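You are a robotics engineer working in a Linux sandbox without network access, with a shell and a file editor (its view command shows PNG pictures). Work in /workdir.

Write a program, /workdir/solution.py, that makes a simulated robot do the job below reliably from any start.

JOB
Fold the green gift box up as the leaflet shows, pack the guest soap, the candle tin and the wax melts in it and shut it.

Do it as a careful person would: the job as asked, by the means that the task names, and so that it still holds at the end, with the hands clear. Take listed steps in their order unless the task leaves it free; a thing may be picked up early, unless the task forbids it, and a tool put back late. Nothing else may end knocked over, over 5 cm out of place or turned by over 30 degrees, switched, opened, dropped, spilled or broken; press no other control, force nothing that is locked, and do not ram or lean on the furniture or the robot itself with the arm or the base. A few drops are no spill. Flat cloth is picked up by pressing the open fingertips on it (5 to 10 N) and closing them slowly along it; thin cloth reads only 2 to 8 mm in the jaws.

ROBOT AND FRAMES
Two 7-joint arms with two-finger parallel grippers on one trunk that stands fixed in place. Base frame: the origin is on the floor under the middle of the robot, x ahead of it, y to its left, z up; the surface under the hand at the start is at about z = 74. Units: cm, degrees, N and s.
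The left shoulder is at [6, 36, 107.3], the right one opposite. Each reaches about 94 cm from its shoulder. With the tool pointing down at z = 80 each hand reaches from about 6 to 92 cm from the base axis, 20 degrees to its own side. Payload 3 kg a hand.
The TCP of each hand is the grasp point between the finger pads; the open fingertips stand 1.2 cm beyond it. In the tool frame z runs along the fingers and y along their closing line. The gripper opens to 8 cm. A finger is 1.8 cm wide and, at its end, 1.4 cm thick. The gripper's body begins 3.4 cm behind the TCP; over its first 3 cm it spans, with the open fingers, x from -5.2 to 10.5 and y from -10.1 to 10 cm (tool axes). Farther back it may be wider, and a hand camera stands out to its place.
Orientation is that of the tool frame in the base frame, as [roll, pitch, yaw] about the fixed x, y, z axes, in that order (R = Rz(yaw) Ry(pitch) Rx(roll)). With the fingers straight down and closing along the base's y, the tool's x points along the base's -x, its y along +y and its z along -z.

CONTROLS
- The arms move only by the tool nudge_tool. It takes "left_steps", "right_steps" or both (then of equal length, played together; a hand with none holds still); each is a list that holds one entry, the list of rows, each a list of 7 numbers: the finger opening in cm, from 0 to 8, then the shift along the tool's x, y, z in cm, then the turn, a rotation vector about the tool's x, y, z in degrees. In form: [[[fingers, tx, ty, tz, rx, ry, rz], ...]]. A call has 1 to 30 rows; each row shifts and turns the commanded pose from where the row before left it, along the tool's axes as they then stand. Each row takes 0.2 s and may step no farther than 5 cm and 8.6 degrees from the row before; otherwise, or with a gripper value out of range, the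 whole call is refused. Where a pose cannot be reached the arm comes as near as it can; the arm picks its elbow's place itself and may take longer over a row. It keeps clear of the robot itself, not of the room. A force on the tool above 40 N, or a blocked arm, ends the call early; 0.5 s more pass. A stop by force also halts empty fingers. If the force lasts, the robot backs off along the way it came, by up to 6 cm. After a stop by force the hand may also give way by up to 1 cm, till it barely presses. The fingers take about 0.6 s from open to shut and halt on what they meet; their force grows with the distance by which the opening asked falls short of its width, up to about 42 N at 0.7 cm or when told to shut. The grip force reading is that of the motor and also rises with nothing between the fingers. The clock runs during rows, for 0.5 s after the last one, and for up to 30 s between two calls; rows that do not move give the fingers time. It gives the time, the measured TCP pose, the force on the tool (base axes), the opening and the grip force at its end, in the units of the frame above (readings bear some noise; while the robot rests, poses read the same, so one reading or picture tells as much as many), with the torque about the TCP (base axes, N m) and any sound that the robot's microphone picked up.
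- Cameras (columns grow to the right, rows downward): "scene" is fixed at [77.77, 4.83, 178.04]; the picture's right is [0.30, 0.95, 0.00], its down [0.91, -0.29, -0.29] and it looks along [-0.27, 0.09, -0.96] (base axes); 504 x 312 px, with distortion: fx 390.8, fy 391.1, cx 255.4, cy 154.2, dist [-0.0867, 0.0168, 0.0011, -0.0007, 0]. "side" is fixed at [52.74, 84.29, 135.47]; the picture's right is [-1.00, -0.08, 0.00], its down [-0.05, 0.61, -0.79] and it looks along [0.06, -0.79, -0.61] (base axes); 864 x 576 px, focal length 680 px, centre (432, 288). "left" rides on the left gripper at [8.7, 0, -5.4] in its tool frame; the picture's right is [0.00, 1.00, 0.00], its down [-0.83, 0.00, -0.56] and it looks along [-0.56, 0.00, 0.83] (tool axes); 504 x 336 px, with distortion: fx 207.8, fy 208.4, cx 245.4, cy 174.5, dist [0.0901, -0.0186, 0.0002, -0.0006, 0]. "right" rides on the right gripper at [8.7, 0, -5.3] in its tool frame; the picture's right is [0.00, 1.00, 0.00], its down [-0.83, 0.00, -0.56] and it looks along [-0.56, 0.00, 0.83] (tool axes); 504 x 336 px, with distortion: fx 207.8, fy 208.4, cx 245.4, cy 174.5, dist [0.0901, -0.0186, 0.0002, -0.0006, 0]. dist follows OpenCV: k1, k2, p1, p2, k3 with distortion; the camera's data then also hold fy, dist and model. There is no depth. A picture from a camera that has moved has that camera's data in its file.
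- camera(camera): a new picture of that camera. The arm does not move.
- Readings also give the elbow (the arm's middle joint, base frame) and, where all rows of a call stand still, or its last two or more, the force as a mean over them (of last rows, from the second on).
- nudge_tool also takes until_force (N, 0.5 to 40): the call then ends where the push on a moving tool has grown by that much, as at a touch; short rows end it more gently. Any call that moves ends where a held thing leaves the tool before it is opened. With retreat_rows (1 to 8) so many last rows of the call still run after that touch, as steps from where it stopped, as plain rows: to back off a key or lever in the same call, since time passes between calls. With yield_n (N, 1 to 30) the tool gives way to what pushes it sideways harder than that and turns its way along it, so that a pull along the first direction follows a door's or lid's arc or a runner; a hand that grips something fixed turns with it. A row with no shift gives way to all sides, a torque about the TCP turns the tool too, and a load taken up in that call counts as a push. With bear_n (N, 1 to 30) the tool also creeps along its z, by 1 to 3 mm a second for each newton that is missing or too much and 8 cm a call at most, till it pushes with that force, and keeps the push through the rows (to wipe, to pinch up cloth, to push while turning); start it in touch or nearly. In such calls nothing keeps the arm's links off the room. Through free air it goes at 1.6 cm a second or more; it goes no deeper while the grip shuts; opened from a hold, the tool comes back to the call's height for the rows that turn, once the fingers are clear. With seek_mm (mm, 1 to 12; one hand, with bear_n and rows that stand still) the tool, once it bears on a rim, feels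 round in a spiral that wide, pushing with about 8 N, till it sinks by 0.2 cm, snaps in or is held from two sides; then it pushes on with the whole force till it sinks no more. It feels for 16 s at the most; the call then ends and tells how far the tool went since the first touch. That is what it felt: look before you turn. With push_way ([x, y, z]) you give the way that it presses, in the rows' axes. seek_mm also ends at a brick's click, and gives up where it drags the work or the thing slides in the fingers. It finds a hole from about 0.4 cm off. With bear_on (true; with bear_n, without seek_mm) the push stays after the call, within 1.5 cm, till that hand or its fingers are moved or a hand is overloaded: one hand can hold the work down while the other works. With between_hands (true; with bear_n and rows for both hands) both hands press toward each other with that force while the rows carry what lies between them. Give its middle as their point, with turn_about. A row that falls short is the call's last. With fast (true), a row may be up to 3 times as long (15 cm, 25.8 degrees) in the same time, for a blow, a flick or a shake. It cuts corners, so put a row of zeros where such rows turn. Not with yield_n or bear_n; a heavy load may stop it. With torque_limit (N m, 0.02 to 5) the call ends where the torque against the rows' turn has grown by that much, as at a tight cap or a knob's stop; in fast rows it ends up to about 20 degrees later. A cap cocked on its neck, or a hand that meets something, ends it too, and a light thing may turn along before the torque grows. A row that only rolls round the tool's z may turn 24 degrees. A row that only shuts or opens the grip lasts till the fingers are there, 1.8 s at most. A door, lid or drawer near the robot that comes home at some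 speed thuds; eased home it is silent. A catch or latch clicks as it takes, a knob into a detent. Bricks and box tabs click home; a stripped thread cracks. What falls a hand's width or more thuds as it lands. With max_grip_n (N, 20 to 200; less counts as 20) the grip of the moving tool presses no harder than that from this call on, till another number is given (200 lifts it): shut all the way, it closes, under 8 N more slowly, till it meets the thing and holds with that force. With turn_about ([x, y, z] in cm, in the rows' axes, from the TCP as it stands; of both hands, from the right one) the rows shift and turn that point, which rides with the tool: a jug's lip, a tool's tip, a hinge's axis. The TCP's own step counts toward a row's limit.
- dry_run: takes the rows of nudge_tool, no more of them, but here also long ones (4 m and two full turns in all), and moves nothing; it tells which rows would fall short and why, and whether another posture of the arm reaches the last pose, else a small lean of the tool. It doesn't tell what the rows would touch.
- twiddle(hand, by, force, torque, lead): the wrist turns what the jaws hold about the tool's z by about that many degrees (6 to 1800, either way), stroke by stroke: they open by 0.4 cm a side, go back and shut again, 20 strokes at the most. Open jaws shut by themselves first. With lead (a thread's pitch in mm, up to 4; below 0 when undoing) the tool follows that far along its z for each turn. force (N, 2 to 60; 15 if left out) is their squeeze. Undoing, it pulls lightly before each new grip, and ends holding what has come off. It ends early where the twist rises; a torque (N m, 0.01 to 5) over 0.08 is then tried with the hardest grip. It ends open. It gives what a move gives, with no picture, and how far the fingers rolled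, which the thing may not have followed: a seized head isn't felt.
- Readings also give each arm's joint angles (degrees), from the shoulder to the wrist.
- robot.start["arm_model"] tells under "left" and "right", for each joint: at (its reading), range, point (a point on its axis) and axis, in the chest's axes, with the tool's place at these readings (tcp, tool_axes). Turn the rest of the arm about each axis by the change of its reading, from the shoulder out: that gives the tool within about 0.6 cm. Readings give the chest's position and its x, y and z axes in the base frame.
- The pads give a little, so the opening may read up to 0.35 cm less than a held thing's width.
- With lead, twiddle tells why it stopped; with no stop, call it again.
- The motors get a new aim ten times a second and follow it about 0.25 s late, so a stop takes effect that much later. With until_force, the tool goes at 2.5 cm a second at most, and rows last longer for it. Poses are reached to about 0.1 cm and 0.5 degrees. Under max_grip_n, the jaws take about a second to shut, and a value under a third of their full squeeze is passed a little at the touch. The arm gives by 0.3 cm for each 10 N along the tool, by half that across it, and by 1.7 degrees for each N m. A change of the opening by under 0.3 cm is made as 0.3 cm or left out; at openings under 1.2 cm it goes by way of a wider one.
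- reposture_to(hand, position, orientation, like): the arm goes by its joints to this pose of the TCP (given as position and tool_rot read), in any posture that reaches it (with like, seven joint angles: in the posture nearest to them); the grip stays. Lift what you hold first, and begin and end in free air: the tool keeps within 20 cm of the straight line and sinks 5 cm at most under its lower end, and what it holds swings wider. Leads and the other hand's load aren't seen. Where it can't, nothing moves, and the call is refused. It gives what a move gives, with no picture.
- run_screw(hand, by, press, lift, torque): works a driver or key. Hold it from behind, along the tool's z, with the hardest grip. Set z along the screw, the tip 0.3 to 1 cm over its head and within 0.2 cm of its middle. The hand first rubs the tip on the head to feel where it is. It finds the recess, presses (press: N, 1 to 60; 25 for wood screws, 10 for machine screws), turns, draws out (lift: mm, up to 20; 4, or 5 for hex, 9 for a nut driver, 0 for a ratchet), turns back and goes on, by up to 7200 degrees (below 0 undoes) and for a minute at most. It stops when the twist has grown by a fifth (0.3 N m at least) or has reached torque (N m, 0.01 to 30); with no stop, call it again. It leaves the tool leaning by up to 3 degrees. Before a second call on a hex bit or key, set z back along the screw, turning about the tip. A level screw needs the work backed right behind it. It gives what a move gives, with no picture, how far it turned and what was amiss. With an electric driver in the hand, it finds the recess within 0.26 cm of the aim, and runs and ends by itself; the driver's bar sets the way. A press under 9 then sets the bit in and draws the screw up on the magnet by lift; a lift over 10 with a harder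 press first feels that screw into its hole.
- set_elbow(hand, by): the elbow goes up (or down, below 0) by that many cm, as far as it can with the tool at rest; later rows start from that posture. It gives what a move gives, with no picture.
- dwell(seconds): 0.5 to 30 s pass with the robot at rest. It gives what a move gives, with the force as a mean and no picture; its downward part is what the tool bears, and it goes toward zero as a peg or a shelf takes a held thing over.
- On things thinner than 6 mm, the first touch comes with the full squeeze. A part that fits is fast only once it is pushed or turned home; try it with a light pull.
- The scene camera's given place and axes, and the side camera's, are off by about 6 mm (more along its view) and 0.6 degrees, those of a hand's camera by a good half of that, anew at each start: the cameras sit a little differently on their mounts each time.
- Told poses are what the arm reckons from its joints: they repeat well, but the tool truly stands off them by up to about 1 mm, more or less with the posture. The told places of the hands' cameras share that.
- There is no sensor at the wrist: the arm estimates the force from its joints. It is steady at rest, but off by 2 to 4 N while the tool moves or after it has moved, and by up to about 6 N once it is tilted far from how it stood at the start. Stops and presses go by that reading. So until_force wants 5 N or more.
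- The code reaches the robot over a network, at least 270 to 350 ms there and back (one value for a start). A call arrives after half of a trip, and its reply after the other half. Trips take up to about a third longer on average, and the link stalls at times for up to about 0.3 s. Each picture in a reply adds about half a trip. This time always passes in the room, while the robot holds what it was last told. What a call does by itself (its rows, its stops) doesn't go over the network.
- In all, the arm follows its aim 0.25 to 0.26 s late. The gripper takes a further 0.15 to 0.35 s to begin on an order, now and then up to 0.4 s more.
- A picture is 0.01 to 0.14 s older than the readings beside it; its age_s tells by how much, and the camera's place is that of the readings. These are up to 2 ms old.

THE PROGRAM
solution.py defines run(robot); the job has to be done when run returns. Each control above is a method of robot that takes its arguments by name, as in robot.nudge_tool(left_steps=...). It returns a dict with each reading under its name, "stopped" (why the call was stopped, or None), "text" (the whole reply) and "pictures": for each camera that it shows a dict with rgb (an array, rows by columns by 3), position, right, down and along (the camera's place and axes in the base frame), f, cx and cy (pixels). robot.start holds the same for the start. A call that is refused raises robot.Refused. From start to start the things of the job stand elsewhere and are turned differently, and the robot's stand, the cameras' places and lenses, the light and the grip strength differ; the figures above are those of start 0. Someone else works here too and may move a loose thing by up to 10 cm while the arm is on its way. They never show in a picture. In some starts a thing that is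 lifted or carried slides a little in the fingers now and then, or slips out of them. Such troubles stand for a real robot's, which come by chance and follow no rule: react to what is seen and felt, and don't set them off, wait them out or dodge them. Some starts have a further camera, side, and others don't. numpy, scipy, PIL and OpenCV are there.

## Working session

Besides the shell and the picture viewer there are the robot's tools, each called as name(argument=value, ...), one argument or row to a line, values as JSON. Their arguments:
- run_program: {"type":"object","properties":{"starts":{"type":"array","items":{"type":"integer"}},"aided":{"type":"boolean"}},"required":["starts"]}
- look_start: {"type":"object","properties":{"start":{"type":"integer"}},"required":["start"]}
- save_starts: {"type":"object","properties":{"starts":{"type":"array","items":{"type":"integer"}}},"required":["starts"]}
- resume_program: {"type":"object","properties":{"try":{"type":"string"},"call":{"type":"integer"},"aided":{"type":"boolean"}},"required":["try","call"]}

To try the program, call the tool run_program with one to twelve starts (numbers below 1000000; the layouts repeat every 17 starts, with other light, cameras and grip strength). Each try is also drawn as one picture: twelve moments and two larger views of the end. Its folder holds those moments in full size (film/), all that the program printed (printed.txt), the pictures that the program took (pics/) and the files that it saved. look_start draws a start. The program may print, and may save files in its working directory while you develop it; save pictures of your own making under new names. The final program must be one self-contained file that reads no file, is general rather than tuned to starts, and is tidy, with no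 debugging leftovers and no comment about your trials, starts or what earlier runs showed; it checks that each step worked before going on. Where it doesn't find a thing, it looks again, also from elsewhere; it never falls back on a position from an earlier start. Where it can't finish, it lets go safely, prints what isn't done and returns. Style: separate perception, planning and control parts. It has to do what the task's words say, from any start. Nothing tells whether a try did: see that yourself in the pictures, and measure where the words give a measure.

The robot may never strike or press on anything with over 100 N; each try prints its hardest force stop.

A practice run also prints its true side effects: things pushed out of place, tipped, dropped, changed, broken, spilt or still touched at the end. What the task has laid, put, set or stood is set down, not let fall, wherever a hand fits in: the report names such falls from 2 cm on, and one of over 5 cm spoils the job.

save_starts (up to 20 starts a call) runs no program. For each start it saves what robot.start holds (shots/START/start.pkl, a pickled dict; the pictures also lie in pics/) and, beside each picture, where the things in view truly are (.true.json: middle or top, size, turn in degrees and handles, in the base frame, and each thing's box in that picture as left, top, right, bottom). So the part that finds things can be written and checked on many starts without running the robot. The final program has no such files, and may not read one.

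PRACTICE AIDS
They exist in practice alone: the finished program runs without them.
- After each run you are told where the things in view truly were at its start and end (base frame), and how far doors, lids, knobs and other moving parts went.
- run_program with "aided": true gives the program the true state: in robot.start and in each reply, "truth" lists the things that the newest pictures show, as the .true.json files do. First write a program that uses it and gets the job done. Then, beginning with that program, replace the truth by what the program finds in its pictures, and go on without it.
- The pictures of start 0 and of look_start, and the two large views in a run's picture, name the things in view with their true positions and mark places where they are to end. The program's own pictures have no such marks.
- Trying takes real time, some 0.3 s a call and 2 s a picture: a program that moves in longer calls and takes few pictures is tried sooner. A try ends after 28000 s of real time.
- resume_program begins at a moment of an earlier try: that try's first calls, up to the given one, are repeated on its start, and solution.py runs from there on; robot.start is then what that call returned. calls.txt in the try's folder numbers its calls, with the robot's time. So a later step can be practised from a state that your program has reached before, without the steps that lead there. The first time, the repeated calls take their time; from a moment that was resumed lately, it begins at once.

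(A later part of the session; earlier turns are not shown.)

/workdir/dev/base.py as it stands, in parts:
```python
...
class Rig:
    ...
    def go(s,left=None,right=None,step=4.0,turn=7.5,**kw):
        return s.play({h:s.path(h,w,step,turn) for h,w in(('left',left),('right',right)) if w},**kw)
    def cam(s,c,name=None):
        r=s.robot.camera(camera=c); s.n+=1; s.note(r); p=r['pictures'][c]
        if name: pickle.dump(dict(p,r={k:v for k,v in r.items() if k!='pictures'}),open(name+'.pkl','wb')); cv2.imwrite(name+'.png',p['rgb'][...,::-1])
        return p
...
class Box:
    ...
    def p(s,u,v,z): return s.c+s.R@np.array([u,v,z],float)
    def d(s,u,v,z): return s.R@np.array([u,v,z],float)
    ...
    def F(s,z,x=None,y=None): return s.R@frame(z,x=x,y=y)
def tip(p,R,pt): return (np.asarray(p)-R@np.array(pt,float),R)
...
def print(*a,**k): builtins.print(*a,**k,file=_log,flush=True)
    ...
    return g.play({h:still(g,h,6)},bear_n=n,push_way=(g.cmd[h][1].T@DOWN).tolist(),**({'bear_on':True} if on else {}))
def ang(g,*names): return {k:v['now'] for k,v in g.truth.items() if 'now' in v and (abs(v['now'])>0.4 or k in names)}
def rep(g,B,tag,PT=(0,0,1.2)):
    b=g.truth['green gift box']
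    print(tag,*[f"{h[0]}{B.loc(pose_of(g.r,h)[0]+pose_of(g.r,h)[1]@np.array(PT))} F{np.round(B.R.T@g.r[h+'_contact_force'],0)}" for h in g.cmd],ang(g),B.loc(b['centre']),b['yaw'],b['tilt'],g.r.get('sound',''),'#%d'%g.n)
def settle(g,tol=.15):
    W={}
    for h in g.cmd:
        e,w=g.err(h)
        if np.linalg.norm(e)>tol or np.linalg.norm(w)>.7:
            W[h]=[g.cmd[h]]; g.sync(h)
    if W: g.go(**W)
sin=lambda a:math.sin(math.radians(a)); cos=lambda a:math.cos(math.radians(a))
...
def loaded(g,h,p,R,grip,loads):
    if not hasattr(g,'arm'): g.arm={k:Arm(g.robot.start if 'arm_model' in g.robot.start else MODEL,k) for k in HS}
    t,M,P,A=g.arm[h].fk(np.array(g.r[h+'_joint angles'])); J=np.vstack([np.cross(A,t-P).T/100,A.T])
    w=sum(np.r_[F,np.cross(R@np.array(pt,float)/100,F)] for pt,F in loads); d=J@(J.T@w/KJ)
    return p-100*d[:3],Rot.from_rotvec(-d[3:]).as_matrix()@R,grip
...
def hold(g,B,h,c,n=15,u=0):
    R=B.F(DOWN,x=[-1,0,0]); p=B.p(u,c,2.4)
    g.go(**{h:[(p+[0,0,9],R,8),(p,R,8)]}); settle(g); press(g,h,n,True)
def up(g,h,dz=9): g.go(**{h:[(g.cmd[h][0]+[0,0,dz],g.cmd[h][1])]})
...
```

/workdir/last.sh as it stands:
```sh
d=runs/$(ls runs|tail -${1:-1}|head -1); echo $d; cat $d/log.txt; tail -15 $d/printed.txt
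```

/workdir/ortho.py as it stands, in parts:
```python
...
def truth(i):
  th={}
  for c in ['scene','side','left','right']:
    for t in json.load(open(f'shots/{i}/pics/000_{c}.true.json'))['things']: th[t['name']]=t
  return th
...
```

View /workdir/runs/026_start6/s2.png

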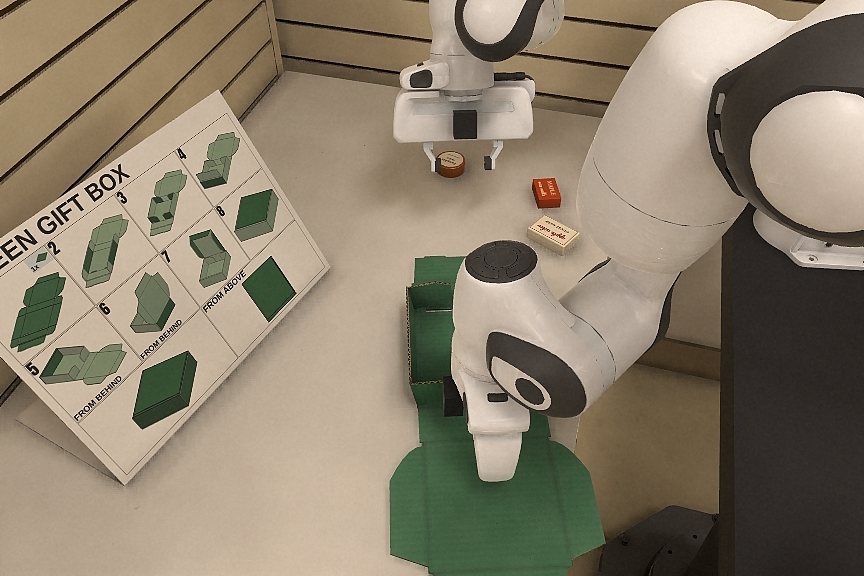

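View /workdir/start0/pics/000_side.png

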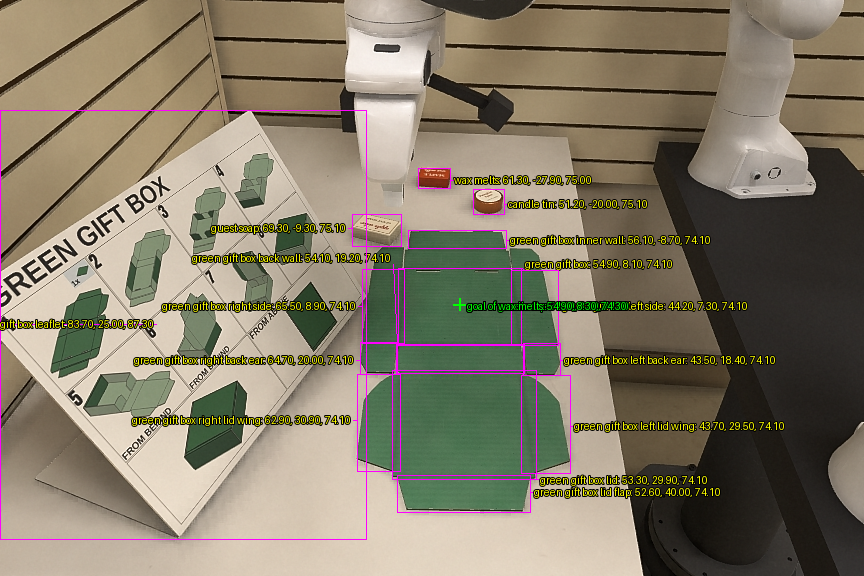

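```bash
cd /workdir; cat runs/026_start6/log.txt; cat runs/026_start6/printed.txt | tail -40; python -c "
import json
t=json.load(open('shots/6/pics/000_side.true.json'))
print(type(t), t.keys() if isinstance(t,dict) else len(t))
for x in (t['things'] if isinstance(t,dict) else t): print(x)
"; ls v pics
```

```text
left back ear40 l[-10.11  12.58   3.53] F[-2.  1. -1.] r[  0.14 -10.95   0.33] F[-2. -2. 14.] {'right side': 82.5, 'left side': 87.5, 'left back ear': 41.4, 'right back ear': -2.8, 'right front ear': -2.7, 'left front ear': -6.6} [0.13 0.06 0.2 ] 19.0 0  #6
left back ear80 l[-7.97 10.04  3.52] F[-2.  1. -0.] r[  0.14 -10.95   0.33] F[-2. -1. 14.] {'right side': 82.5, 'left side': 88.9, 'left back ear': 81.9, 'right back ear': -2.8, 'right front ear': -2.7, 'left front ear': -6.6} [0.13 0.06 0.1 ] 19.0 0  #7
left back ear120 l[-7.57  7.04  3.47] F[-1.  0. -0.] r[  0.14 -10.95   0.33] F[-2. -1. 14.] {'right side': 82.5, 'left side': 79.8, 'left back ear': 118.4, 'right back ear': -2.8, 'right front ear': -2.7, 'left front ear': -6.6} [0.13 0.06 0.1 ] 19.0 0  #8
left back ear in l[-8.27  5.14  3.49] F[-1.  1. -1.] r[  0.14 -10.95   0.33] F[-2. -1. 14.] {'right side': 82.5, 'left side': 78.7, 'left back ear': 139.3, 'right back ear': -2.8, 'right front ear': -2.7, 'left front ear': -6.6} [0.13 0.06 0.1 ] 19.0 0  #9
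left back ear sq l[-7.13  5.16  3.51] F[-2. -1. -0.] r[  0.14 -10.95   0.33] F[-2. -1. 14.] {'right side': 82.5, 'left side': 87.3, 'left back ear': 151.2, 'right back ear': -2.8, 'right front ear': -2.7, 'left front ear': -6.6} [0.13 0.06 0.1 ] 19.0 0  #10
2.59 0.1
left back ear rel l[-8.82 11.1   9.51] F[-0.  1. -0.] r[  0.14 -10.95   0.33] F[-2. -1. 16.] {'right side': 82.5, 'left side': 79.6, 'left back ear': 81.3, 'right back ear': -2.8, 'right front ear': -2.7, 'left front ear': -6.6} [0.13 0.06 0.1 ] 19.0 0  #12
right back ear in l[8.1  5.15 3.5 ] F[-2. -0.  0.] r[  0.01 -11.01   0.33] F[-1.  0. 14.] {'right side': 78.5, 'left side': 79.6, 'left back ear': 81.3, 'right back ear': 137.2, 'right front ear': -2.7, 'left front ear': -6.6} [0.  0.  0.1] 19.0 0  #17
right back ear sq l[7.47 5.14 3.51] F[-1. -1.  1.] r[  0.03 -11.01   0.33] F[-2.  0. 16.] {'right side': 89.4, 'left side': 79.6, 'left back ear': 81.3, 'right back ear': 160.1, 'right front ear': -2.7, 'left front ear': -6.6} [0.  0.  0.1] 19.0 0  #18
1.76 0.0
right back ear rel l[ 8.7  11.2   9.46] F[-1.  1.  1.] r[  0.03 -11.01   0.33] F[-2. -1. 16.] {'right side': 79.9, 'left side': 79.6, 'left back ear': 81.3, 'right back ear': 85.8, 'right front ear': -2.7, 'left front ear': -6.6} [0.  0.  0.1] 19.0 0  #20
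left front ear in l[ 0.06 12.45  0.34] F[-2.  4. 14.] r[-8.15 -5.22  3.5 ] F[ 2.  0. -0.] {'right side': 79.9, 'left side': 79.9, 'left back ear': 81.3, 'right back ear': 85.8, 'right front ear': -2.7, 'left front ear': 138.3} [ 0.09 -0.03  0.1 ] 19.0 0  #29
left front ear sq l[ 0.06 12.45  0.34] F[-2.  4. 14.] r[-7.76 -5.27  3.48] F[ 2.  2. -0.] {'right side': 79.9, 'left side': 88.4, 'left back ear': 81.3, 'right back ear': 85.8, 'right front ear': -2.7, 'left front ear': 167.8} [ 0.09 -0.03  0.1 ] 19.0 0  #30
1.18 0.8
left front ear rel l[ 0.06 12.45  0.34] F[-2.  4. 14.] r[ -8.75 -11.19   9.48] F[ 1.  1. -0.] {'right side': 79.9, 'left side': 80.9, 'left back ear': 81.3, 'right back ear': 85.8, 'right front ear': -2.7, 'left front ear': 88.1} [ 0.09 -0.03  0.1 ] 19.0 0  #32
right front ear in l[-0.02 12.45  0.34] F[-2.  4. 15.] r[ 8.03 -5.26  3.37] F[-1. -0.  0.] {'right side': 77.9, 'left side': 80.9, 'left back ear': 81.2, 'right back ear': 85.8, 'right front ear': 135.6, 'left front ear': 88.1} [0.  0.  0.1] 19.0 0  #35
right front ear sq l[-0.02 12.45  0.34] F[-2.  4. 14.] r[ 7.34 -5.23  3.37] F[ 2. -0. -0.] {'right side': 92.0, 'left side': 80.9, 'left back ear': 81.2, 'right back ear': 85.8, 'right front ear': 161.4, 'left front ear': 88.1} [0.  0.  0.2] 19.0 0  #36
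1.63 1.3
right front ear rel l[-0.02 12.45  0.34] F[-2.  5. 16.] r[  8.6  -11.19   9.47] F[ 2.  1. -1.] {'right side': 80.1, 'left side': 80.9, 'left back ear': 81.2, 'right back ear': 85.8, 'right front ear': 86.9, 'left front ear': 88.1} [0.  0.  0.1] 19.0 0  #38
<class 'dict'> dict_keys(['time_s', 'things'])
{'name': 'green gift box', 'centre': [58.0, -5.0, 74.1], 'size': [16.3, 17.3, 0.3], 'yaw': -2.0, 'tilt': 0, 'foot_top_z': [74.0, 74.3], 'box': [363, 247, 507, 355]}
{'name': 'guest soap', 'centre': [44.0, -22.3, 75.1], 'size': [7.0, 4.6, 2.2], 'yaw': -26.0, 'tilt': 0, 'foot_top_z': [74.0, 76.2], 'box': [526, 214, 579, 256]}
{'name': 'green gift box inside', 'top': [58.0, -4.8, 74.3], 'size': [13.6, 13.6], 'yaw': -2.0}
{'name': 'candle tin', 'centre': [64.4, -35.8, 75.1], 'size': [5.2, 5.2, 2.2], 'yaw': -15.0, 'tilt': 0, 'foot_top_z': [74.0, 76.2], 'box': [436, 151, 465, 178]}
{'name': 'wax melts', 'centre': [46.7, -32.6, 75.0], 'size': [5.6, 3.8, 2.0], 'yaw': 111.0, 'tilt': 0, 'foot_top_z': [74.0, 76.0], 'box': [532, 178, 561, 209]}
{'name': 'green gift box back wall', 'centre': [58.5, 6.2, 74.1], 'moves': 'turns', 'axis': [1.0, -0.04, 0.0], 'pivot': [58.4, 3.7, 74.1], 'now': -0.0, 'shut_open': [90.0, 0.0], 'box': [350, 326, 475, 384]}
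{'name': 'green gift box right back ear', 'centre': [69.1, 5.7, 74.1], 'handles': [[68.8, 7.8, 74.1]], 'moves': 'turns', 'axis': [1.0, -0.04, 0.0], 'pivot': [69.1, 2.9, 74.1], 'now': 0.0, 'shut_open': [90.0, 0.0], 'box': [323, 317, 362, 355]}
{'name': 'green gift box right side', 'centre': [68.7, -5.4, 74.1], 'moves': 'turns', 'axis': [-0.04, -1.0, 0.0], 'pivot': [66.2, -5.3, 74.1], 'now': -0.0, 'shut_open': [90.0, 0.0], 'box': [332, 242, 405, 325]}
{'name': 'green gift box lid', 'centre': [58.9, 16.8, 74.1], 'moves': 'turns', 'axis': [1.0, -0.04, 0.0], 'pivot': [58.6, 8.7, 74.1], 'now': 0.0, 'shut_open': [90.0, 0.0], 'box': [300, 353, 461, 490]}
{'name': 'green gift box left back ear', 'centre': [47.8, 6.6, 74.1], 'handles': [[48.9, 8.7, 74.1]], 'moves': 'turns', 'axis': [1.0, -0.04, 0.0], 'pivot': [47.7, 3.8, 74.1], 'now': 0.0, 'shut_open': [90.0, 0.0], 'box': [466, 353, 510, 393]}
{'name': 'green gift box right lid wing', 'centre': [68.6, 16.7, 74.1], 'handles': [[70.1, 17.8, 74.1]], 'moves': 'turns', 'axis': [-0.04, -1.0, 0.0], 'pivot': [66.6, 16.5, 74.1], 'now': 0.0, 'shut_open': [90.0, 0.0], 'box': [278, 356, 351, 448]}
{'name': 'green gift box left side', 'centre': [47.4, -4.5, 74.1], 'moves': 'turns', 'axis': [0.04, 1.0, 0.0], 'pivot': [49.9, -4.6, 74.1], 'now': -0.0, 'shut_open': [90.0, 0.0], 'box': [475, 272, 538, 363]}
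{'name': 'green gift box left lid wing', 'centre': [49.3, 17.6, 74.1], 'handles': [[47.9, 18.8, 74.1]], 'moves': 'turns', 'axis': [0.04, 1.0, 0.0], 'pivot': [51.2, 17.2, 74.1], 'now': 0.0, 'shut_open': [90.0, 0.0], 'box': [423, 385, 481, 485]}
{'name': 'green gift box front wall', 'centre': [57.5, -16.2, 74.1], 'moves': 'turns', 'axis': [-1.0, 0.04, 0.0], 'pivot': [57.6, -13.6, 74.1], 'now': -0.0, 'shut_open': [90.0, 0.0], 'box': [406, 227, 515, 270]}
{'name': 'gift box leaflet', 'centre': [89.5, 11.9, 87.3], 'size': [42.0, 19.3, 26.5], 'yaw': -103.0, 'tilt': 0, 'foot_top_z': [74.0, 100.5], 'box': [0, 90, 330, 487]}
{'name': 'green gift box right front ear', 'centre': [68.2, -16.7, 74.1], 'handles': [[67.7, -18.9, 74.1]], 'moves': 'turns', 'axis': [-1.0, 0.04, 0.0], 'pivot': [68.4, -13.7, 74.1], 'now': -0.0, 'shut_open': [90.0, 0.0], 'box': [377, 220, 416, 248]}
pics:

v:
a.png
b.png
c.png
d.png
ortho.png
```

```bash
cd /workdir; cat > dev/e3.py <<'E'
def run(robot):
    g=Rig(robot); B=Box(g); h='right'
    up(g,'left',7); hold(g,B,'left',2.5,22); rep(g,B,'held')
    G=2.0; PT=[-.9,0,1.2]
    def P(v,z,L,H=0,V=0):
        R=B.F([0,sin(L),-cos(L)],x=[0,-1,0]); return loaded(g,h,*tip(B.p(0,v,z),R,PT),G,[(PT,B.d(0,-H,-V))])
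    def rp(t): rep(g,B,t,PT)
    g.go(right=[P(-20,8,3),P(-20,1,3)]); settle(g)
    g.go(right=[P(-20,.12,3,0,-3),P(-19.1,.12,3,0,-3)],step=.3); rp('at')
    g.go(right=[P(-19.1,.12,3,10,-2)],step=.3); rp('sq')
    def A(a,F=10):
        k=min(1,a/20); r=10.45-.2*k; T=2.7*k
        return P(-8.65-r*cos(a),.12+r*sin(a),3+min(a,20),F*cos(a)-T*sin(a),F*sin(a)+T*cos(a))
    for a in range(0,40,5):
        g.go(right=[A(a+2),A(a+3.5),A(a+5)]); rp(a+5)
    g.cam('side','s1')
    g.go(right=[P(-21,6,23)],step=.5); rp('rel')
E
cat dev/base.py dev/e3.py > solution.py
```

```text
(no output)
```

resume_program(
  try="026_start6",
  call=84,
  aided=true,
)

```text
start 6: the program ran to its end; ended at 225 s after 18 calls; force stops 0; side effects: gift set is still touched; picture: runs/027_start6/film.png
truly, at the start (base frame, cm): green gift box middle [58.0, -5.0, 74.1], turned -2.0 degrees; guest soap middle [44.0, -22.3, 75.1], turned -26.0 degrees; green gift box inside top [58.0, -4.8, 74.3], turned -2.0 degrees; candle tin middle [64.4, -35.8, 75.1], turned -15.0 degrees; wax melts middle [46.7, -32.6, 75.0], turned 111.0 degrees; green gift box back wall middle [58.5, 6.2, 74.1], turned to -0.0 degrees (shut 90.0, open 0.0); green gift box right back ear middle [69.1, 5.7, 74.1], turned to 0.0 degrees (shut 90.0, open 0.0); green gift box right side middle [68.7, -5.4, 74.1], turned to -0.0 degrees (shut 90.0, open 0.0); green gift box lid middle [58.9, 16.8, 74.1], turned to 0.0 degrees (shut 90.0, open 0.0); green gift box left back ear middle [47.8, 6.6, 74.1], turned to 0.0 degrees (shut 90.0, open 0.0); green gift box right lid wing middle [68.6, 16.7, 74.1], turned to 0.0 degrees (shut 90.0, open 0.0); green gift box left side middle [47.4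, -4.5, 74.1], turned to -0.0 degrees (shut 90.0, open 0.0); green gift box left lid wing middle [49.3, 17.6, 74.1], turned to 0.0 degrees (shut 90.0, open 0.0); green gift box front wall middle [57.5, -16.2, 74.1], turned to -0.0 degrees (shut 90.0, open 0.0); gift box leaflet middle [89.5, 11.9, 87.3], turned -103.0 degrees; green gift box right front ear middle [68.2, -16.7, 74.1], turned to -0.0 degrees (shut 90.0, open 0.0)
truly, at the end (base frame, cm): green gift box middle [50.3, 3.7, 74.1], turned 19.0 degrees; guest soap middle [43.9, -22.3, 75.1], turned -25.0 degrees; green gift box inside top [50.2, 3.8, 74.3], turned 19.0 degrees; candle tin middle [64.4, -35.8, 75.1], turned -15.0 degrees; wax melts middle [46.7, -32.6, 75.0], turned 111.0 degrees; green gift box inner wall middle [55.7, -12.2, 74.3], turned to 0.2 degrees (shut 90.0, open 0.0); green gift box right back ear middle [53.0, 13.6, 77.1], turned to 85.7 degrees (shut 90.0, open 0.0); green gift box left back ear middle [42.0, 10.1, 77.1], turned to 81.2 degrees (shut 90.0, open 0.0); green gift box back wall middle [46.7, 14.2, 74.1], turned to 0.0 degrees (shut 90.0, open 0.0); green gift box right side middle [58.4, 6.5, 76.6], turned to 80.1 degrees (shut 90.0, open 0.0); green gift box left side middle [42.2, 0.9, 76.6], turned to 80.9 degrees (shut 90.0, open 0.0); green gift box wall top middle [54.8, -9.6, 74.2], turned to 0.2 degrees (shut 90.0, open 0.0); green gift box right front ear middle [58.4, -2.5, 77.1], turned to 86.9 degrees (shut 90.0, open 0.0); green gift box left front ear middle [47.7, -6.1, 77.1], turned to 88.1 degrees (shut 90.0, open 0.0); green gift box front wall middle [53.9, -6.9, 74.2], turned to 0.6 degrees (shut 90.0, open 0.0); green gift box lid middle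 [43.2, 24.3, 74.1], turned to -0.0 degrees (shut 90.0, open 0.0)
truly, parts that move: green gift box back wall turns from 90 (shut) to 0 (open) degrees: -0 at the start, -0 to -0 on the way, 0 at the end; green gift box right back ear turns from 90 (shut) to 0 (open) degrees: 0 at the start, -2.8 to 160.1 on the way, 85.7 at the end; green gift box right side turns from 90 (shut) to 0 (open) degrees: -0 at the start, -0 to 92 on the way, 80.1 at the end; green gift box lid turns from 90 (shut) to 0 (open) degrees: 0 at the start, 0 to 0 on the way, -0 at the end; green gift box left back ear turns from 90 (shut) to 0 (open) degrees: 0 at the start, -6.8 to 151.2 on the way, 81.2 at the end; green gift box right lid wing turns from 90 (shut) to 0 (open) degrees: 0 at the start, 0 to 0.2 on the way, 0.2 at the end; green gift box left side turns from 90 (shut) to 0 (open) degrees: -0 at the start, -0 to 88.9 on the way, 80.9 at the end; green gift box left lid wing turns from 90 (shut) to 0 (open) degrees: 0 at the start, 0 to 0.1 on the way, 0.1 at the end
```

```bash
cd /workdir; sh last.sh
```

```text
runs/027_start6
held l[0.06 2.4  0.35] F[-5.  6. 24.] r[  0.02 -24.53  12.83] F[ 0.  0. -1.] {'left back ear': 81.2, 'right back ear': 85.8, 'left side': 80.9, 'right side': 80.1, 'left front ear': 88.1, 'right front ear': 86.9} [-0.09  0.03  0.1 ] 19.0 0  #5
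at l[0.96 2.39 0.36] F[-3.  4. 20.] r[ -0.11 -19.26   0.14] F[ 0. -3.  1.] {'left back ear': 81.2, 'right back ear': 85.8, 'left side': 80.9, 'right side': 80.1, 'left front ear': 88.1, 'right front ear': 86.9} [-0.03 -0.09  0.1 ] 19.0 0  #7
sq l[0.96 2.39 0.36] F[-4.  6. 22.] r[ -0.07 -19.12   0.15] F[  0. -12.   3.] {'left back ear': 81.2, 'right back ear': 85.8, 'left side': 80.9, 'right side': 80.1, 'left front ear': 88.1, 'right front ear': 86.9} [-0.03 -0.09  0.1 ] 19.0 0  #8
5 l[0.98 2.43 0.36] F[-4.  6. 22.] r[  0.03 -18.55   1.05] F[-1.  1. -0.] {'left back ear': 81.2, 'right back ear': 85.8, 'left side': 80.9, 'right side': 80.1, 'front wall': 0.6, 'left front ear': 88.1, 'right front ear': 86.9} [0.  0.  0.1] 19.0 0  #9
10 l[0.98 2.41 0.36] F[-3.  5. 21.] r[ -0.02 -18.42   1.95] F[ 2.  2. -2.] {'left back ear': 81.2, 'right back ear': 85.8, 'left side': 80.9, 'right side': 80.1, 'front wall': 0.6, 'left front ear': 88.1, 'right front ear': 86.9} [0.  0.  0.1] 19.0 0  #10
15 l[0.98 2.42 0.36] F[-4.  6. 22.] r[ -0.02 -18.12   2.9 ] F[1. 1. 0.] {'left back ear': 81.2, 'right back ear': 85.8, 'left side': 80.9, 'right side': 80.1, 'front wall': 0.6, 'left front ear': 88.1, 'right front ear': 86.9} [0.  0.  0.1] 19.0 0  #11
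20 l[0.99 2.41 0.36] F[-3.  6. 22.] r[ -0.03 -17.87   3.69] F[ 0.  1. -0.] {'left back ear': 81.2, 'right back ear': 85.8, 'left side': 80.9, 'right side': 80.1, 'front wall': 0.6, 'left front ear': 88.1, 'right front ear': 86.9} [0.  0.  0.1] 19.0 0  #12
25 l[0.99 2.4  0.36] F[-3.  5. 21.] r[  0.02 -17.58   4.58] F[1. 1. 1.] {'left back ear': 81.2, 'right back ear': 85.8, 'left side': 80.9, 'right side': 80.1, 'front wall': 0.6, 'left front ear': 88.1, 'right front ear': 86.9} [0.  0.  0.1] 19.0 0  #13
30 l[0.99 2.4  0.36] F[-3.  6. 22.] r[  0.01 -17.13   5.33] F[ 1.  1. -1.] {'left back ear': 81.2, 'right back ear': 85.7, 'left side': 80.9, 'right side': 80.1, 'front wall': 0.6, 'left front ear': 88.1, 'right front ear': 86.9} [0.  0.  0.1] 19.0 0  #14
35 l[0.99 2.4  0.36] F[-3.  5. 22.] r[  0.03 -16.72   6.15] F[ 1.  0. -2.] {'left back ear': 81.2, 'right back ear': 85.7, 'left side': 80.9, 'right side': 80.1, 'front wall': 0.6, 'left front ear': 88.1, 'right front ear': 86.9} [0.  0.  0.1] 19.0 0  #15
40 l[1.01 2.38 0.33] F[-3.  5. 22.] r[  0.12 -16.22   6.86] F[ 1. -0. -2.] {'left back ear': 81.2, 'right back ear': 85.7, 'left side': 80.9, 'right side': 80.1, 'front wall': 0.6, 'left front ear': 88.1, 'right front ear': 86.9} [0.  0.  0.1] 19.0 0  #16
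rel l[1.01 2.37 0.33] F[-3.  5. 21.] r[ -0.03 -20.99   5.88] F[1. 1. 0.] {'left back ear': 81.2, 'right back ear': 85.7, 'left side': 80.9, 'right side': 80.1, 'front wall': 0.6, 'left front ear': 88.1, 'right front ear': 86.9} [0.  0.  0.1] 19.0 0  #18
```

```bash
cd /workdir; cat > dev/e3.py <<'E'
def run(robot):
    g=Rig(robot); B=Box(g); h='right'
    up(g,'left',7); hold(g,B,'left',4.5,22); rep(g,B,'held')
    G=5.0; PT=[0,-G/2,1.2]
    def P(v,z,L,H=0,V=0):
        R=B.F([0,sin(L),-cos(L)],x=[-1,0,0]); return loaded(g,h,*tip(B.p(0,v,z),R,PT),G,[(PT,B.d(0,-H,-V))])
    def rp(t): rep(g,B,t,PT)
    g.go(right=[P(-23,12,4),P(-20,8,4),P(-20,1,4)]); settle(g)
    g.go(right=[P(-20,.1,4,0,-3),P(-19.1,.1,4,0,-3)],step=.3); rp('at')
    g.go(right=[P(-19.1,.1,4,12,-2)],step=.3); rp('sq')
    def A(a,F=12):
        k=min(1,a/20); r=10.45-.2*k; T=2.7*k
        return P(-8.65-r*cos(a),.1+r*sin(a),4+min(a,20)*.7,F*cos(a)-T*sin(a),F*sin(a)+T*cos(a))
    for a in range(0,40,5):
        g.go(right=[A(a+2),A(a+3.5),A(a+5)]); rp(a+5)
    g.cam('side','s1')
    g.go(right=[P(-21,6,18)],step=.5); rp('rel')
E
python - <<'E'
import re
s=open('/workdir/dev/base.py').read()
s=s.replace("def ang(g,*names): return {k:v['now'] for k,v in g.truth.items() if 'now' in v and (abs(v['now'])>0.4 or k in names)}",
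"def ang(g,*names): return ' '.join(''.join(w[0] for w in k.split()).upper()+'=%.0f'%v['now']+('' if v['n']==g.n else '?') for k,v in sorted(g.truth.items()) if 'now' in v and (abs(v['now'])>0.4 or k in names))")
open('/workdir/dev/base.py','w').write(s)
E
cat dev/base.py dev/e3.py > solution.py
```

```text
(no output)
```

resume_program(
  try="026_start6",
  call=84,
  aided=true,
)

```text
start 6: the program ran to its end; ended at 227 s after 18 calls; force stops 0; side effects: gift set is still touched; gift set back is still touched; picture: runs/028_start6/film.png
truly, at the start (base frame, cm): green gift box middle [58.0, -5.0, 74.1], turned -2.0 degrees; guest soap middle [44.0, -22.3, 75.1], turned -26.0 degrees; green gift box inside top [58.0, -4.8, 74.3], turned -2.0 degrees; candle tin middle [64.4, -35.8, 75.1], turned -15.0 degrees; wax melts middle [46.7, -32.6, 75.0], turned 111.0 degrees; green gift box back wall middle [58.5, 6.2, 74.1], turned to -0.0 degrees (shut 90.0, open 0.0); green gift box right back ear middle [69.1, 5.7, 74.1], turned to 0.0 degrees (shut 90.0, open 0.0); green gift box right side middle [68.7, -5.4, 74.1], turned to -0.0 degrees (shut 90.0, open 0.0); green gift box lid middle [58.9, 16.8, 74.1], turned to 0.0 degrees (shut 90.0, open 0.0); green gift box left back ear middle [47.8, 6.6, 74.1], turned to 0.0 degrees (shut 90.0, open 0.0); green gift box right lid wing middle [68.6, 16.7, 74.1], turned to 0.0 degrees (shut 90.0, open 0.0); green gift box left side middle [47.4, -4.5, 74.1], turned to -0.0 degrees (shut 90.0, open 0.0); green gift box left lid wing middle [49.3, 17.6, 74.1], turned to 0.0 degrees (shut 90.0, open 0.0); green gift box front wall middle [57.5, -16.2, 74.1], turned to -0.0 degrees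 (shut 90.0, open 0.0); gift box leaflet middle [89.5, 11.9, 87.3], turned -103.0 degrees; green gift box right front ear middle [68.2, -16.7, 74.1], turned to -0.0 degrees (shut 90.0, open 0.0)
truly, at the end (base frame, cm): green gift box middle [50.4, 3.7, 74.1], turned 19.0 degrees; guest soap middle [43.9, -22.3, 75.1], turned -25.0 degrees; green gift box inside top [50.4, 3.8, 74.3], turned 19.0 degrees; candle tin middle [64.4, -35.8, 75.1], turned -15.0 degrees; wax melts middle [46.7, -32.6, 75.0], turned 111.0 degrees; green gift box back wall middle [46.8, 14.2, 74.1], turned to 0.0 degrees (shut 90.0, open 0.0); green gift box right back ear middle [53.1, 13.6, 77.1], turned to 85.7 degrees (shut 90.0, open 0.0); green gift box left back ear middle [42.1, 10.0, 77.1], turned to 81.2 degrees (shut 90.0, open 0.0); green gift box inner wall middle [55.9, -12.2, 74.2], turned to -0.2 degrees (shut 90.0, open 0.0); green gift box wall top middle [55.0, -9.6, 74.2], turned to -0.3 degrees (shut 90.0, open 0.0); green gift box left side middle [42.3, 0.9, 76.6], turned to 80.9 degrees (shut 90.0, open 0.0); green gift box right side middle [58.5, 6.5, 76.6], turned to 80.1 degrees (shut 90.0, open 0.0); green gift box front wall middle [54.1, -6.9, 74.2], turned to 0.3 degrees (shut 90.0, open 0.0); green gift box left front ear middle [47.8, -6.1, 77.1], turned to 88.1 degrees (shut 90.0, open 0.0); green gift box right front ear middle [58.6, -2.5, 77.1], turned to 86.9 degrees (shut 90.0, open 0.0); green gift box lid middle [43.3, 24.3, 74.1], turned to -0.0 degrees (shut 90.0, open 0.0)
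truly, parts that move: green gift box back wall turns from 90 (shut) to 0 (open) degrees: -0 at the start, -0 to -0 on the way, 0 at the end; green gift box right back ear turns from 90 (shut) to 0 (open) degrees: 0 at the start, 0 to 85.8 on the way, 85.7 at the end; green gift box right side turns from 90 (shut) to 0 (open) degrees: -0 at the start, -0 to 80.1 on the way, 80.1 at the end; green gift box lid turns from 90 (shut) to 0 (open) degrees: 0 at the start, 0 to 0 on the way, -0 at the end; green gift box left back ear turns from 90 (shut) to 0 (open) degrees: 0 at the start, 0 to 81.2 on the way, 81.2 at the end; green gift box right lid wing turns from 90 (shut) to 0 (open) degrees: 0 at the start, 0 to 0.2 on the way, 0.2 at the end; green gift box left side turns from 90 (shut) to 0 (open) degrees: -0 at the start, -0 to 80.9 on the way, 80.9 at the end; green gift box left lid wing turns from 90 (shut) to 0 (open) degrees: 0 at the start, 0 to 0.1 on the way, 0.1 at the end
```

```bash
cd /workdir; sh last.sh
```

```text
runs/028_start6
held l[-0.09  4.51  0.36] F[-6.  6. 23.] r[ -0.01 -24.52  12.8 ] F[ 1.  1. -1.] LBE=81 LFE=88 LS=81 RBE=86 RFE=87 RS=80 [0.  0.  0.1] 19.0 0  #5
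at l[-0.04  1.95  0.33] F[-5.  5. 22.] r[ -0.17 -19.22   0.13] F[-1. -2.  4.] LBE=81 LFE=88 LS=81 RBE=86 RFE=87 RS=80 [-0.03 -0.09  0.1 ] 19.0 0  #7
sq l[-0.03  1.95  0.33] F[-5.  5. 23.] r[ -0.16 -19.1    0.16] F[ -2. -10.   3.] LBE=81 LFE=88 LS=81 RBE=86 RFE=87 RS=80 [-0.03 -0.09  0.1 ] 19.0 0  #8
5 l[0.   2.   0.33] F[-4.  7. 23.] r[ -0.08 -18.99   1.12] F[ -1. -10.   1.] FW=2 IW=3 LBE=81 LFE=88 LS=81 RBE=86 RFE=87 RS=80 WT=3 [0.  0.  0.1] 19.0 0  #9
10 l[0.04 2.05 0.34] F[-4.  7. 22.] r[  0.   -18.79   2.08] F[-2. -9. -0.] FW=4 IW=7 LBE=81 LFE=88 LS=81 RBE=86 RFE=87 RS=80 WT=7 [ 0.09 -0.03  0.1 ] 19.0 0  #10
15 l[0.05 2.04 0.34] F[-3.  8. 23.] r[  0.01 -18.52   2.96] F[-1. -7.  1.] FW=6 IW=9 LBE=81 LFE=88 LS=81 RBE=86 RFE=87 RS=80 WT=10 [ 0.09 -0.03  0.1 ] 19.0 0  #11
20 l[0.05 2.04 0.34] F[-3.  7. 22.] r[  0.05 -17.86   3.83] F[ 0.  1. -2.] LBE=81 LFE=88 LS=81 RBE=86 RFE=87 RS=80 [ 0.09 -0.03  0.1 ] 19.0 0  #12
25 l[0.06 2.03 0.34] F[-3.  7. 22.] r[  0.05 -17.58   4.64] F[ 1.  0. -2.] LBE=81 LFE=88 LS=81 RBE=86 RFE=87 RS=80 [ 0.09 -0.03  0.1 ] 19.0 0  #13
30 l[0.06 2.02 0.34] F[-3.  7. 22.] r[  0.04 -17.14   5.47] F[-0. -0. -2.] LBE=81 LFE=88 LS=81 RBE=86 RFE=87 RS=80 [ 0.09 -0.03  0.1 ] 19.0 0  #14
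35 l[0.07 2.01 0.34] F[-3.  7. 23.] r[  0.08 -16.69   6.27] F[ 1.  1. -1.] LBE=81 LFE=88 LS=81 RBE=86 RFE=87 RS=80 [ 0.09 -0.03  0.1 ] 19.0 0  #15
40 l[0.08 1.99 0.34] F[-3.  6. 22.] r[  0.15 -16.28   6.98] F[ 1.  1. -0.] LBE=81 LFE=88 LS=81 RBE=86 RFE=87 RS=80 [ 0.09 -0.03  0.1 ] 19.0 0  #16
rel l[0.07 1.96 0.35] F[-2.  6. 22.] r[ -0.09 -21.09   6.05] F[ 2.  1. -0.] LBE=81 LFE=88 LS=81 RBE=86 RFE=87 RS=80 [ 0.09 -0.03  0.1 ] 19.0 0  #18
```

```bash
cd /workdir; cat > dev/e3.py <<'E'
def run(robot):
    g=Rig(robot); B=Box(g); h='right'
    up(g,'left',7); hold(g,B,'left',9,22); rep(g,B,'held')
    G=6.0; PT=[0,-G/2,1.2]
    def P(v,z,L,H=0,V=0):
        R=B.F([0,sin(L),-cos(L)],x=[-1,0,0]); return loaded(g,h,*tip(B.p(0,v,z),R,PT),G,[(PT,B.d(0,-H,-V))])
    def rp(t): rep(g,B,t,PT)
    g.go(right=[P(-23,12,4),P(-20,8,4),P(-20,1,4)]); settle(g)
    g.go(right=[P(-20,.08,4,0,-4),P(-19.1,.08,4,0,-4),P(-19.1,.08,4,16,-3)],step=.3); rp('sq')
    def A(a,F=17):
        c=min(a/2,14); b=a-c; T=min(5,a*.18)
        v=-13.65-.66*cos(b)-4.79*cos(a); z=.12+.66*sin(b)+4.79*sin(a)
        return P(v,z,4,F*cos(a)+T*sin(a),-F*sin(a)+T*cos(a))
    for a in range(0,60,12):
        g.go(right=[A(a+k) for k in (3,6,9,12)]); rp(a+12)
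    g.cam('side','s1')
    g.go(right=[P(-20,5,4)],step=.5); rp('rel')
    g.go(right=[P(-20,.7,14),P(-18.3,.7,14)],step=1); rp('under')
    for v,z,L in ((-17.3,1.4,18),(-16,2.8,22),(-14.5,4.3,22),(-13,5.5,22),(-11,6.8,22),(-9,7.5,22),(-7.5,7.5,22)):
        g.go(right=[P(v,z,L)],step=.5); rp((v,z))
    g.cam('side','s2')
    g.go(right=[P(-15,7.5,22)],step=1); rp('rel')
E
cat dev/base.py dev/e3.py > solution.py
```

```text
(no output)
```

resume_program(
  try="026_start6",
  call=84,
  aided=true,
)

```text
start 6: the program ran to its end; ended at 239 s after 24 calls; force stops 0; side effects: gift set is still touched; gift set back is still touched; gift set lid is still touched; picture: runs/029_start6/film.png
truly, at the start (base frame, cm): green gift box middle [58.0, -5.0, 74.1], turned -2.0 degrees; guest soap middle [44.0, -22.3, 75.1], turned -26.0 degrees; green gift box inside top [58.0, -4.8, 74.3], turned -2.0 degrees; candle tin middle [64.4, -35.8, 75.1], turned -15.0 degrees; wax melts middle [46.7, -32.6, 75.0], turned 111.0 degrees; green gift box back wall middle [58.5, 6.2, 74.1], turned to -0.0 degrees (shut 90.0, open 0.0); green gift box right back ear middle [69.1, 5.7, 74.1], turned to 0.0 degrees (shut 90.0, open 0.0); green gift box right side middle [68.7, -5.4, 74.1], turned to -0.0 degrees (shut 90.0, open 0.0); green gift box lid middle [58.9, 16.8, 74.1], turned to 0.0 degrees (shut 90.0, open 0.0); green gift box left back ear middle [47.8, 6.6, 74.1], turned to 0.0 degrees (shut 90.0, open 0.0); green gift box right lid wing middle [68.6, 16.7, 74.1], turned to 0.0 degrees (shut 90.0, open 0.0); green gift box left side middle [47.4, -4.5, 74.1], turned to -0.0 degrees (shut 90.0, open 0.0); green gift box left lid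 wing middle [49.3, 17.6, 74.1], turned to 0.0 degrees (shut 90.0, open 0.0); green gift box front wall middle [57.5, -16.2, 74.1], turned to -0.0 degrees (shut 90.0, open 0.0); gift box leaflet middle [89.5, 11.9, 87.3], turned -103.0 degrees; green gift box right front ear middle [68.2, -16.7, 74.1], turned to -0.0 degrees (shut 90.0, open 0.0)
truly, at the end (base frame, cm): green gift box middle [50.3, 3.7, 74.1], turned 19.0 degrees; guest soap middle [43.9, -22.3, 75.1], turned -25.0 degrees; green gift box inside top [50.3, 3.9, 74.3], turned 19.0 degrees; candle tin middle [64.4, -35.8, 75.1], turned -15.0 degrees; wax melts middle [46.7, -32.6, 75.0], turned 111.0 degrees; green gift box back wall middle [46.7, 14.3, 74.1], turned to -0.0 degrees (shut 90.0, open 0.0); green gift box inner wall middle [54.8, -9.2, 80.4], turned to 22.9 degrees (shut 90.0, open 0.0); green gift box wall top middle [54.4, -8.2, 77.8], turned to 3.9 degrees (shut 90.0, open 0.0); green gift box right back ear middle [53.0, 13.7, 77.1], turned to 85.7 degrees (shut 90.0, open 0.0); green gift box left back ear middle [42.0, 10.1, 77.1], turned to 81.2 degrees (shut 90.0, open 0.0); green gift box front wall middle [53.8, -6.2, 75.9], turned to 42.9 degrees (shut 90.0, open 0.0); green gift box left front ear middle [47.7, -6.1, 77.1], turned to 88.1 degrees (shut 90.0, open 0.0); green gift box right front ear middle [58.5, -2.4, 77.1], turned to 86.9 degrees (shut 90.0, open 0.0); green gift box right side middle [58.4, 6.5, 76.6], turned to 80.1 degrees (shut 90.0, open 0.0); green gift box left side middle [42.3, 0.9, 76.6], turned to 80.9 degrees (shut 90.0, open 0.0); green gift box lid middle [43.2, 24.3, 74.2], turned to 0.0 degrees (shut 90.0, open 0.0)
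truly, parts that move: green gift box back wall turns from 90 (shut) to 0 (open) degrees: -0 at the start, -0 to -0 on the way, -0 at the end; green gift box right back ear turns from 90 (shut) to 0 (open) degrees: 0 at the start, 0 to 85.8 on the way, 85.7 at the end; green gift box right side turns from 90 (shut) to 0 (open) degrees: -0 at the start, -0 to 80.1 on the way, 80.1 at the end; green gift box lid turns from 90 (shut) to 0 (open) degrees: 0 at the start, 0 to 0 on the way, 0 at the end; green gift box left back ear turns from 90 (shut) to 0 (open) degrees: 0 at the start, 0 to 81.2 on the way, 81.2 at the end; green gift box right lid wing turns from 90 (shut) to 0 (open) degrees: 0 at the start, 0 to 0.2 on the way, 0.2 at the end; green gift box left side turns from 90 (shut) to 0 (open) degrees: -0 at the start, -0 to 80.9 on the way, 80.9 at the end; green gift box left lid wing turns from 90 (shut) to 0 (open) degrees: 0 at the start, 0 to 0.1 on the way, 0.1 at the end
```

```bash
cd /workdir; sh last.sh
```

```text
runs/029_start6
held l[0.03 9.03 0.31] F[-6.  7. 21.] r[ -0.   -24.52  12.8 ] F[ 1.  1. -2.] LBE=81 LFE=88 LS=81 RBE=86 RS=80 [-0.03 -0.09  0.1 ] 19.0 0  #5
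sq l[0.06 6.   0.31] F[-5.  7. 21.] r[ -0.16 -19.06   0.14] F[ -1. -13.   4.] LBE=81 LFE=88 LS=81 RBE=86 RFE=87 RS=80 [-0.03 -0.09  0.1 ] 19.0 0  #7
12 l[0.08 6.1  0.31] F[-4.  9. 21.] r[ -0.09 -18.86   1.16] F[  1. -15.   0.] FW=2 IW=3 LBE=81 LFE=88 LS=81 RBE=86 RFE=87 RS=80 WT=3 [0.  0.  0.1] 19.0 0  #8
24 l[0.09 6.11 0.31] F[-4.  9. 21.] r[ -0.1  -18.51   2.27] F[ -0. -14.   3.] IW=13 LBE=81 LFE=88 LS=81 RBE=86 RFE=87 RS=80 WT=12 [0.  0.  0.1] 19.0 0  #9
36 l[0.09 6.11 0.31] F[-4.  8. 21.] r[ -0.07 -17.92   3.3 ] F[  1. -12.   4.] IW=23 LBE=81 LFE=88 LS=81 RBE=86 RFE=87 RS=80 WT=15 [0.  0.  0.1] 19.0 0  #10
48 l[0.09 6.11 0.31] F[-4.  8. 21.] r[ -0.11 -17.12   4.1 ] F[ 4. -8.  7.] IW=37 LBE=81 LFE=88 LS=81 RBE=86 RFE=87 RS=80 WT=15 [0.  0.  0.1] 19.0 0  #11
60 l[0.09 6.11 0.31] F[-4.  8. 21.] r[ -0.23 -16.21   4.71] F[ 2. -5.  4.] IW=49 LBE=81 LFE=88 LS=81 RBE=86 RFE=87 RS=80 WT=15 [0.  0.  0.1] 19.0 0  #12
rel l[0.09 6.1  0.31] F[-4.  8. 21.] r[ -0.03 -19.9    4.99] F[ 1.  1. -0.] IW=21 LBE=81 LFE=88 LS=81 RBE=86 RFE=87 RS=80 WT=2 [0.  0.  0.1] 19.0 0  #14
under l[0.1  6.08 0.31] F[-4.  8. 20.] r[  0.05 -18.39   0.65] F[ 0. -3.  1.] IW=22 LBE=81 LFE=88 LS=81 RBE=86 RFE=87 RS=80 WT=3 [0.  0.  0.1] 19.0 0  #15
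(-17.3, 1.4) l[0.1  6.08 0.31] F[-4.  8. 21.] r[ -0.03 -17.27   1.36] F[ 1. -0. -0.] FW=4 IW=27 LBE=81 LFE=88 LS=81 RBE=86 RFE=87 RS=80 WT=5 [0.  0.  0.1] 19.0 0  #16
(-16, 2.8) l[0.1  6.07 0.31] F[-4.  7. 21.] r[ -0.02 -16.02   2.74] F[ 3. -1. -1.] FW=11 IW=33 LBE=81 LFE=88 LS=81 RBE=86 RFE=87 RS=80 WT=9 [0.  0.  0.1] 19.0 0  #17
(-14.5, 4.3) l[0.11 6.07 0.32] F[-4.  7. 20.] r[ -0.   -14.65   4.24] F[-0. -4. -1.] FW=20 IW=41 LBE=81 LFE=88 LS=81 RBE=86 RFE=87 RS=80 WT=12 [0.  0.  0.1] 19.0 0  #18
(-13, 5.5) l[0.11 6.07 0.31] F[-4.  7. 20.] r[  0.07 -13.17   5.64] F[-1. -3.  1.] FW=35 IW=45 LBE=81 LFE=88 LS=81 RBE=86 RFE=87 RS=80 WT=14 [0.  0.  0.1] 19.0 0  #19
(-11, 6.8) l[0.11 6.07 0.32] F[-4.  7. 20.] r[  0.04 -11.1    6.9 ] F[-0. -2.  1.] FW=56 IW=42 LBE=81 LFE=88 LS=81 RBE=86 RFE=87 RS=80 WT=13 [0.  0.  0.1] 19.0 0  #20
(-9, 7.5) l[0.11 6.07 0.31] F[-4.  6. 23.] r[-0.   -9.02  7.48] F[1. 0. 0.] FW=77 IW=32 LBE=81 LFE=88 LS=81 RBE=86 RFE=87 RS=80 WT=9 [0.  0.  0.1] 19.0 0  #21
(-7.5, 7.5) l[0.12 6.07 0.32] F[-4.  7. 23.] r[ 0.01 -8.01  7.53] F[ -2. -12.   3.] FW=86 IW=30 LBE=81 LFE=89 LS=81 RBE=86 RFE=89 RS=80 WT=8 [0.  0.  0.1] 19.0 0  #22
rel l[0.12 6.07 0.31] F[-4.  6. 23.] r[ -0.   -15.01   7.49] F[ 1.  1. -1.] FW=43 IW=23 LBE=81 LFE=88 LS=81 RBE=86 RFE=87 RS=80 WT=4 [0.  0.  0.1] 19.0 0  #24
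```

```bash
cd /workdir; tail -2 runs/029_start6/calls.txt; cat > dev/e4.py <<'E'
def run(robot):
    g=Rig(robot); B=Box(g); h='right'
    up(g,'left',7); hold(g,B,'left',13.5,15); rep(g,B,'held')
    def P(v,z,L,G=5.3):
        R=B.F([0,sin(L),-cos(L)],x=[-1,0,0]); return tip(B.p(0,v,z),R,[0,G/2,1.2])+(G,)
    def rp(t): rep(g,B,t,[0,g.grip[h]/2,1.2]); 
    g.go(right=[P(-17,12,12),P(-17.5,7.2,12)]); settle(g)
    for w in ((-13,7.3,12),(-10,7.5,12),(-8,7.6,12),(-6.3,7.3,12),(-5.2,6.4,12),(-4.5,5.3,12),(-4.4,4.5,12),(-4.9,3.2,10,4.2),(-5.8,2.3,6,3.1),(-6.8,1.7,2,2.05),(-7.4,1.7,0,1.45),(-7.84,1.7,0,.96),(-8.32,1.7,0,0)):
        g.go(right=[P(*w)],step=.6); rp(w); print('     ',g.r['right_grip_width'],g.r['right_grip_force'])
        if w[0]==-4.4: g.cam('side','s1')
    g.go(right=[P(-6.3,1.7,0,4)]*3); rp('open'); g.go(right=[P(-6.3,9,0,4),P(-15,12,0,4)]); rp('rel');  g.cam('side','s2'); g.cam('right','r2')
E
cat dev/base.py dev/e4.py > solution.py
```

```text
107 235.8 s camera
108 238.4 s nudge_tool
```

resume_program(
  try="029_start6",
  call=108,
  aided=true,
)

```text
start 6: the program ran to its end; ended at 274 s after 24 calls; force stops 7, the hardest at 58 N; side effects: none; picture: runs/030_start6/film.png
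truly, at the start (base frame, cm): green gift box middle [58.0, -5.0, 74.1], turned -2.0 degrees; guest soap middle [44.0, -22.3, 75.1], turned -26.0 degrees; green gift box inside top [58.0, -4.8, 74.3], turned -2.0 degrees; candle tin middle [64.4, -35.8, 75.1], turned -15.0 degrees; wax melts middle [46.7, -32.6, 75.0], turned 111.0 degrees; green gift box back wall middle [58.5, 6.2, 74.1], turned to -0.0 degrees (shut 90.0, open 0.0); green gift box right back ear middle [69.1, 5.7, 74.1], turned to 0.0 degrees (shut 90.0, open 0.0); green gift box right side middle [68.7, -5.4, 74.1], turned to -0.0 degrees (shut 90.0, open 0.0); green gift box lid middle [58.9, 16.8, 74.1], turned to 0.0 degrees (shut 90.0, open 0.0); green gift box left back ear middle [47.8, 6.6, 74.1], turned to 0.0 degrees (shut 90.0, open 0.0); green gift box right lid wing middle [68.6, 16.7, 74.1], turned to 0.0 degrees (shut 90.0, open 0.0); green gift box left side middle [47.4, -4.5, 74.1], turned to -0.0 degrees (shut 90.0, open 0.0); green gift box left lid wing middle [49.3, 17.6, 74.1], turned to 0.0 degrees (shut 90.0, open 0.0); green gift box front wall middle [57.5, -16.2, 74.1], turned to -0.0 degrees (shut 90.0, open 0.0); gift box leaflet middle [89.5, 11.9, 87.3], turned -103.0 degrees; green gift box right front ear middle [68.2, -16.7, 74.1], turned to -0.0 degrees (shut 90.0, open 0.0)
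truly, at the end (base frame, cm): green gift box middle [50.2, 5.0, 74.2], turned 20.0 degrees; guest soap middle [43.9, -22.3, 75.1], turned -25.0 degrees; green gift box inside top [50.2, 5.1, 74.3], turned 20.0 degrees; candle tin middle [64.4, -35.8, 75.1], turned -15.0 degrees; wax melts middle [46.7, -32.6, 75.0], turned 111.0 degrees; green gift box back wall middle [46.5, 15.5, 74.2], turned to -0.0 degrees (shut 90.0, open 0.0); green gift box left back ear middle [42.0, 11.3, 76.9], turned to 80.8 degrees (shut 90.0, open 0.0); green gift box right back ear middle [52.7, 14.9, 77.0], turned to 85.2 degrees (shut 90.0, open 0.0); green gift box lid middle [42.9, 25.5, 74.1], turned to 0.0 degrees (shut 90.0, open 0.0); green gift box inner wall middle [53.5, -4.2, 80.9], turned to 28.2 degrees (shut 90.0, open 0.0); green gift box wall top middle [54.1, -5.8, 78.6], turned to 44.7 degrees (shut 90.0, open 0.0); green gift box front wall middle [53.6, -4.5, 76.2], turned to 56.0 degrees (shut 90.0, open 0.0); green gift box left lid wing middle [33.7, 22.6, 74.2], turned to 0.1 degrees (shut 90.0, open 0.0); green gift box right lid wing middle [51.9, 29.1, 74.2], turned to 0.2 degrees (shut 90.0, open 0.0); green gift box left front ear middle [47.9, -4.8, 76.9], turned to 87.7 degrees (shut 90.0, open 0.0); green gift box left side middle [42.3, 2.2, 76.7], turned to 84.2 degrees (shut 90.0, open 0.0)
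truly, parts that move: green gift box back wall turns from 90 (shut) to 0 (open) degrees: -0 at the start, -0 to 2.8 on the way, -0 at the end; green gift box right back ear turns from 90 (shut) to 0 (open) degrees: 0 at the start, 0 to 85.8 on the way, 85.2 at the end; green gift box right side turns from 90 (shut) to 0 (open) degrees: -0 at the start, -0 to 86.5 on the way, 86.5 at the end; green gift box lid turns from 90 (shut) to 0 (open) degrees: 0 at the start, 0 to 0 on the way, 0 at the end; green gift box left back ear turns from 90 (shut) to 0 (open) degrees: 0 at the start, 0 to 81.2 on the way, 80.8 at the end; green gift box right lid wing turns from 90 (shut) to 0 (open) degrees: 0 at the start, 0 to 0.2 on the way, 0.2 at the end; green gift box left side turns from 90 (shut) to 0 (open) degrees: -0 at the start, -0 to 86.5 on the way, 84.2 at the end; green gift box left lid wing turns from 90 (shut) to 0 (open) degrees: 0 at the start, 0 to 0.1 on the way, 0.1 at the end
```

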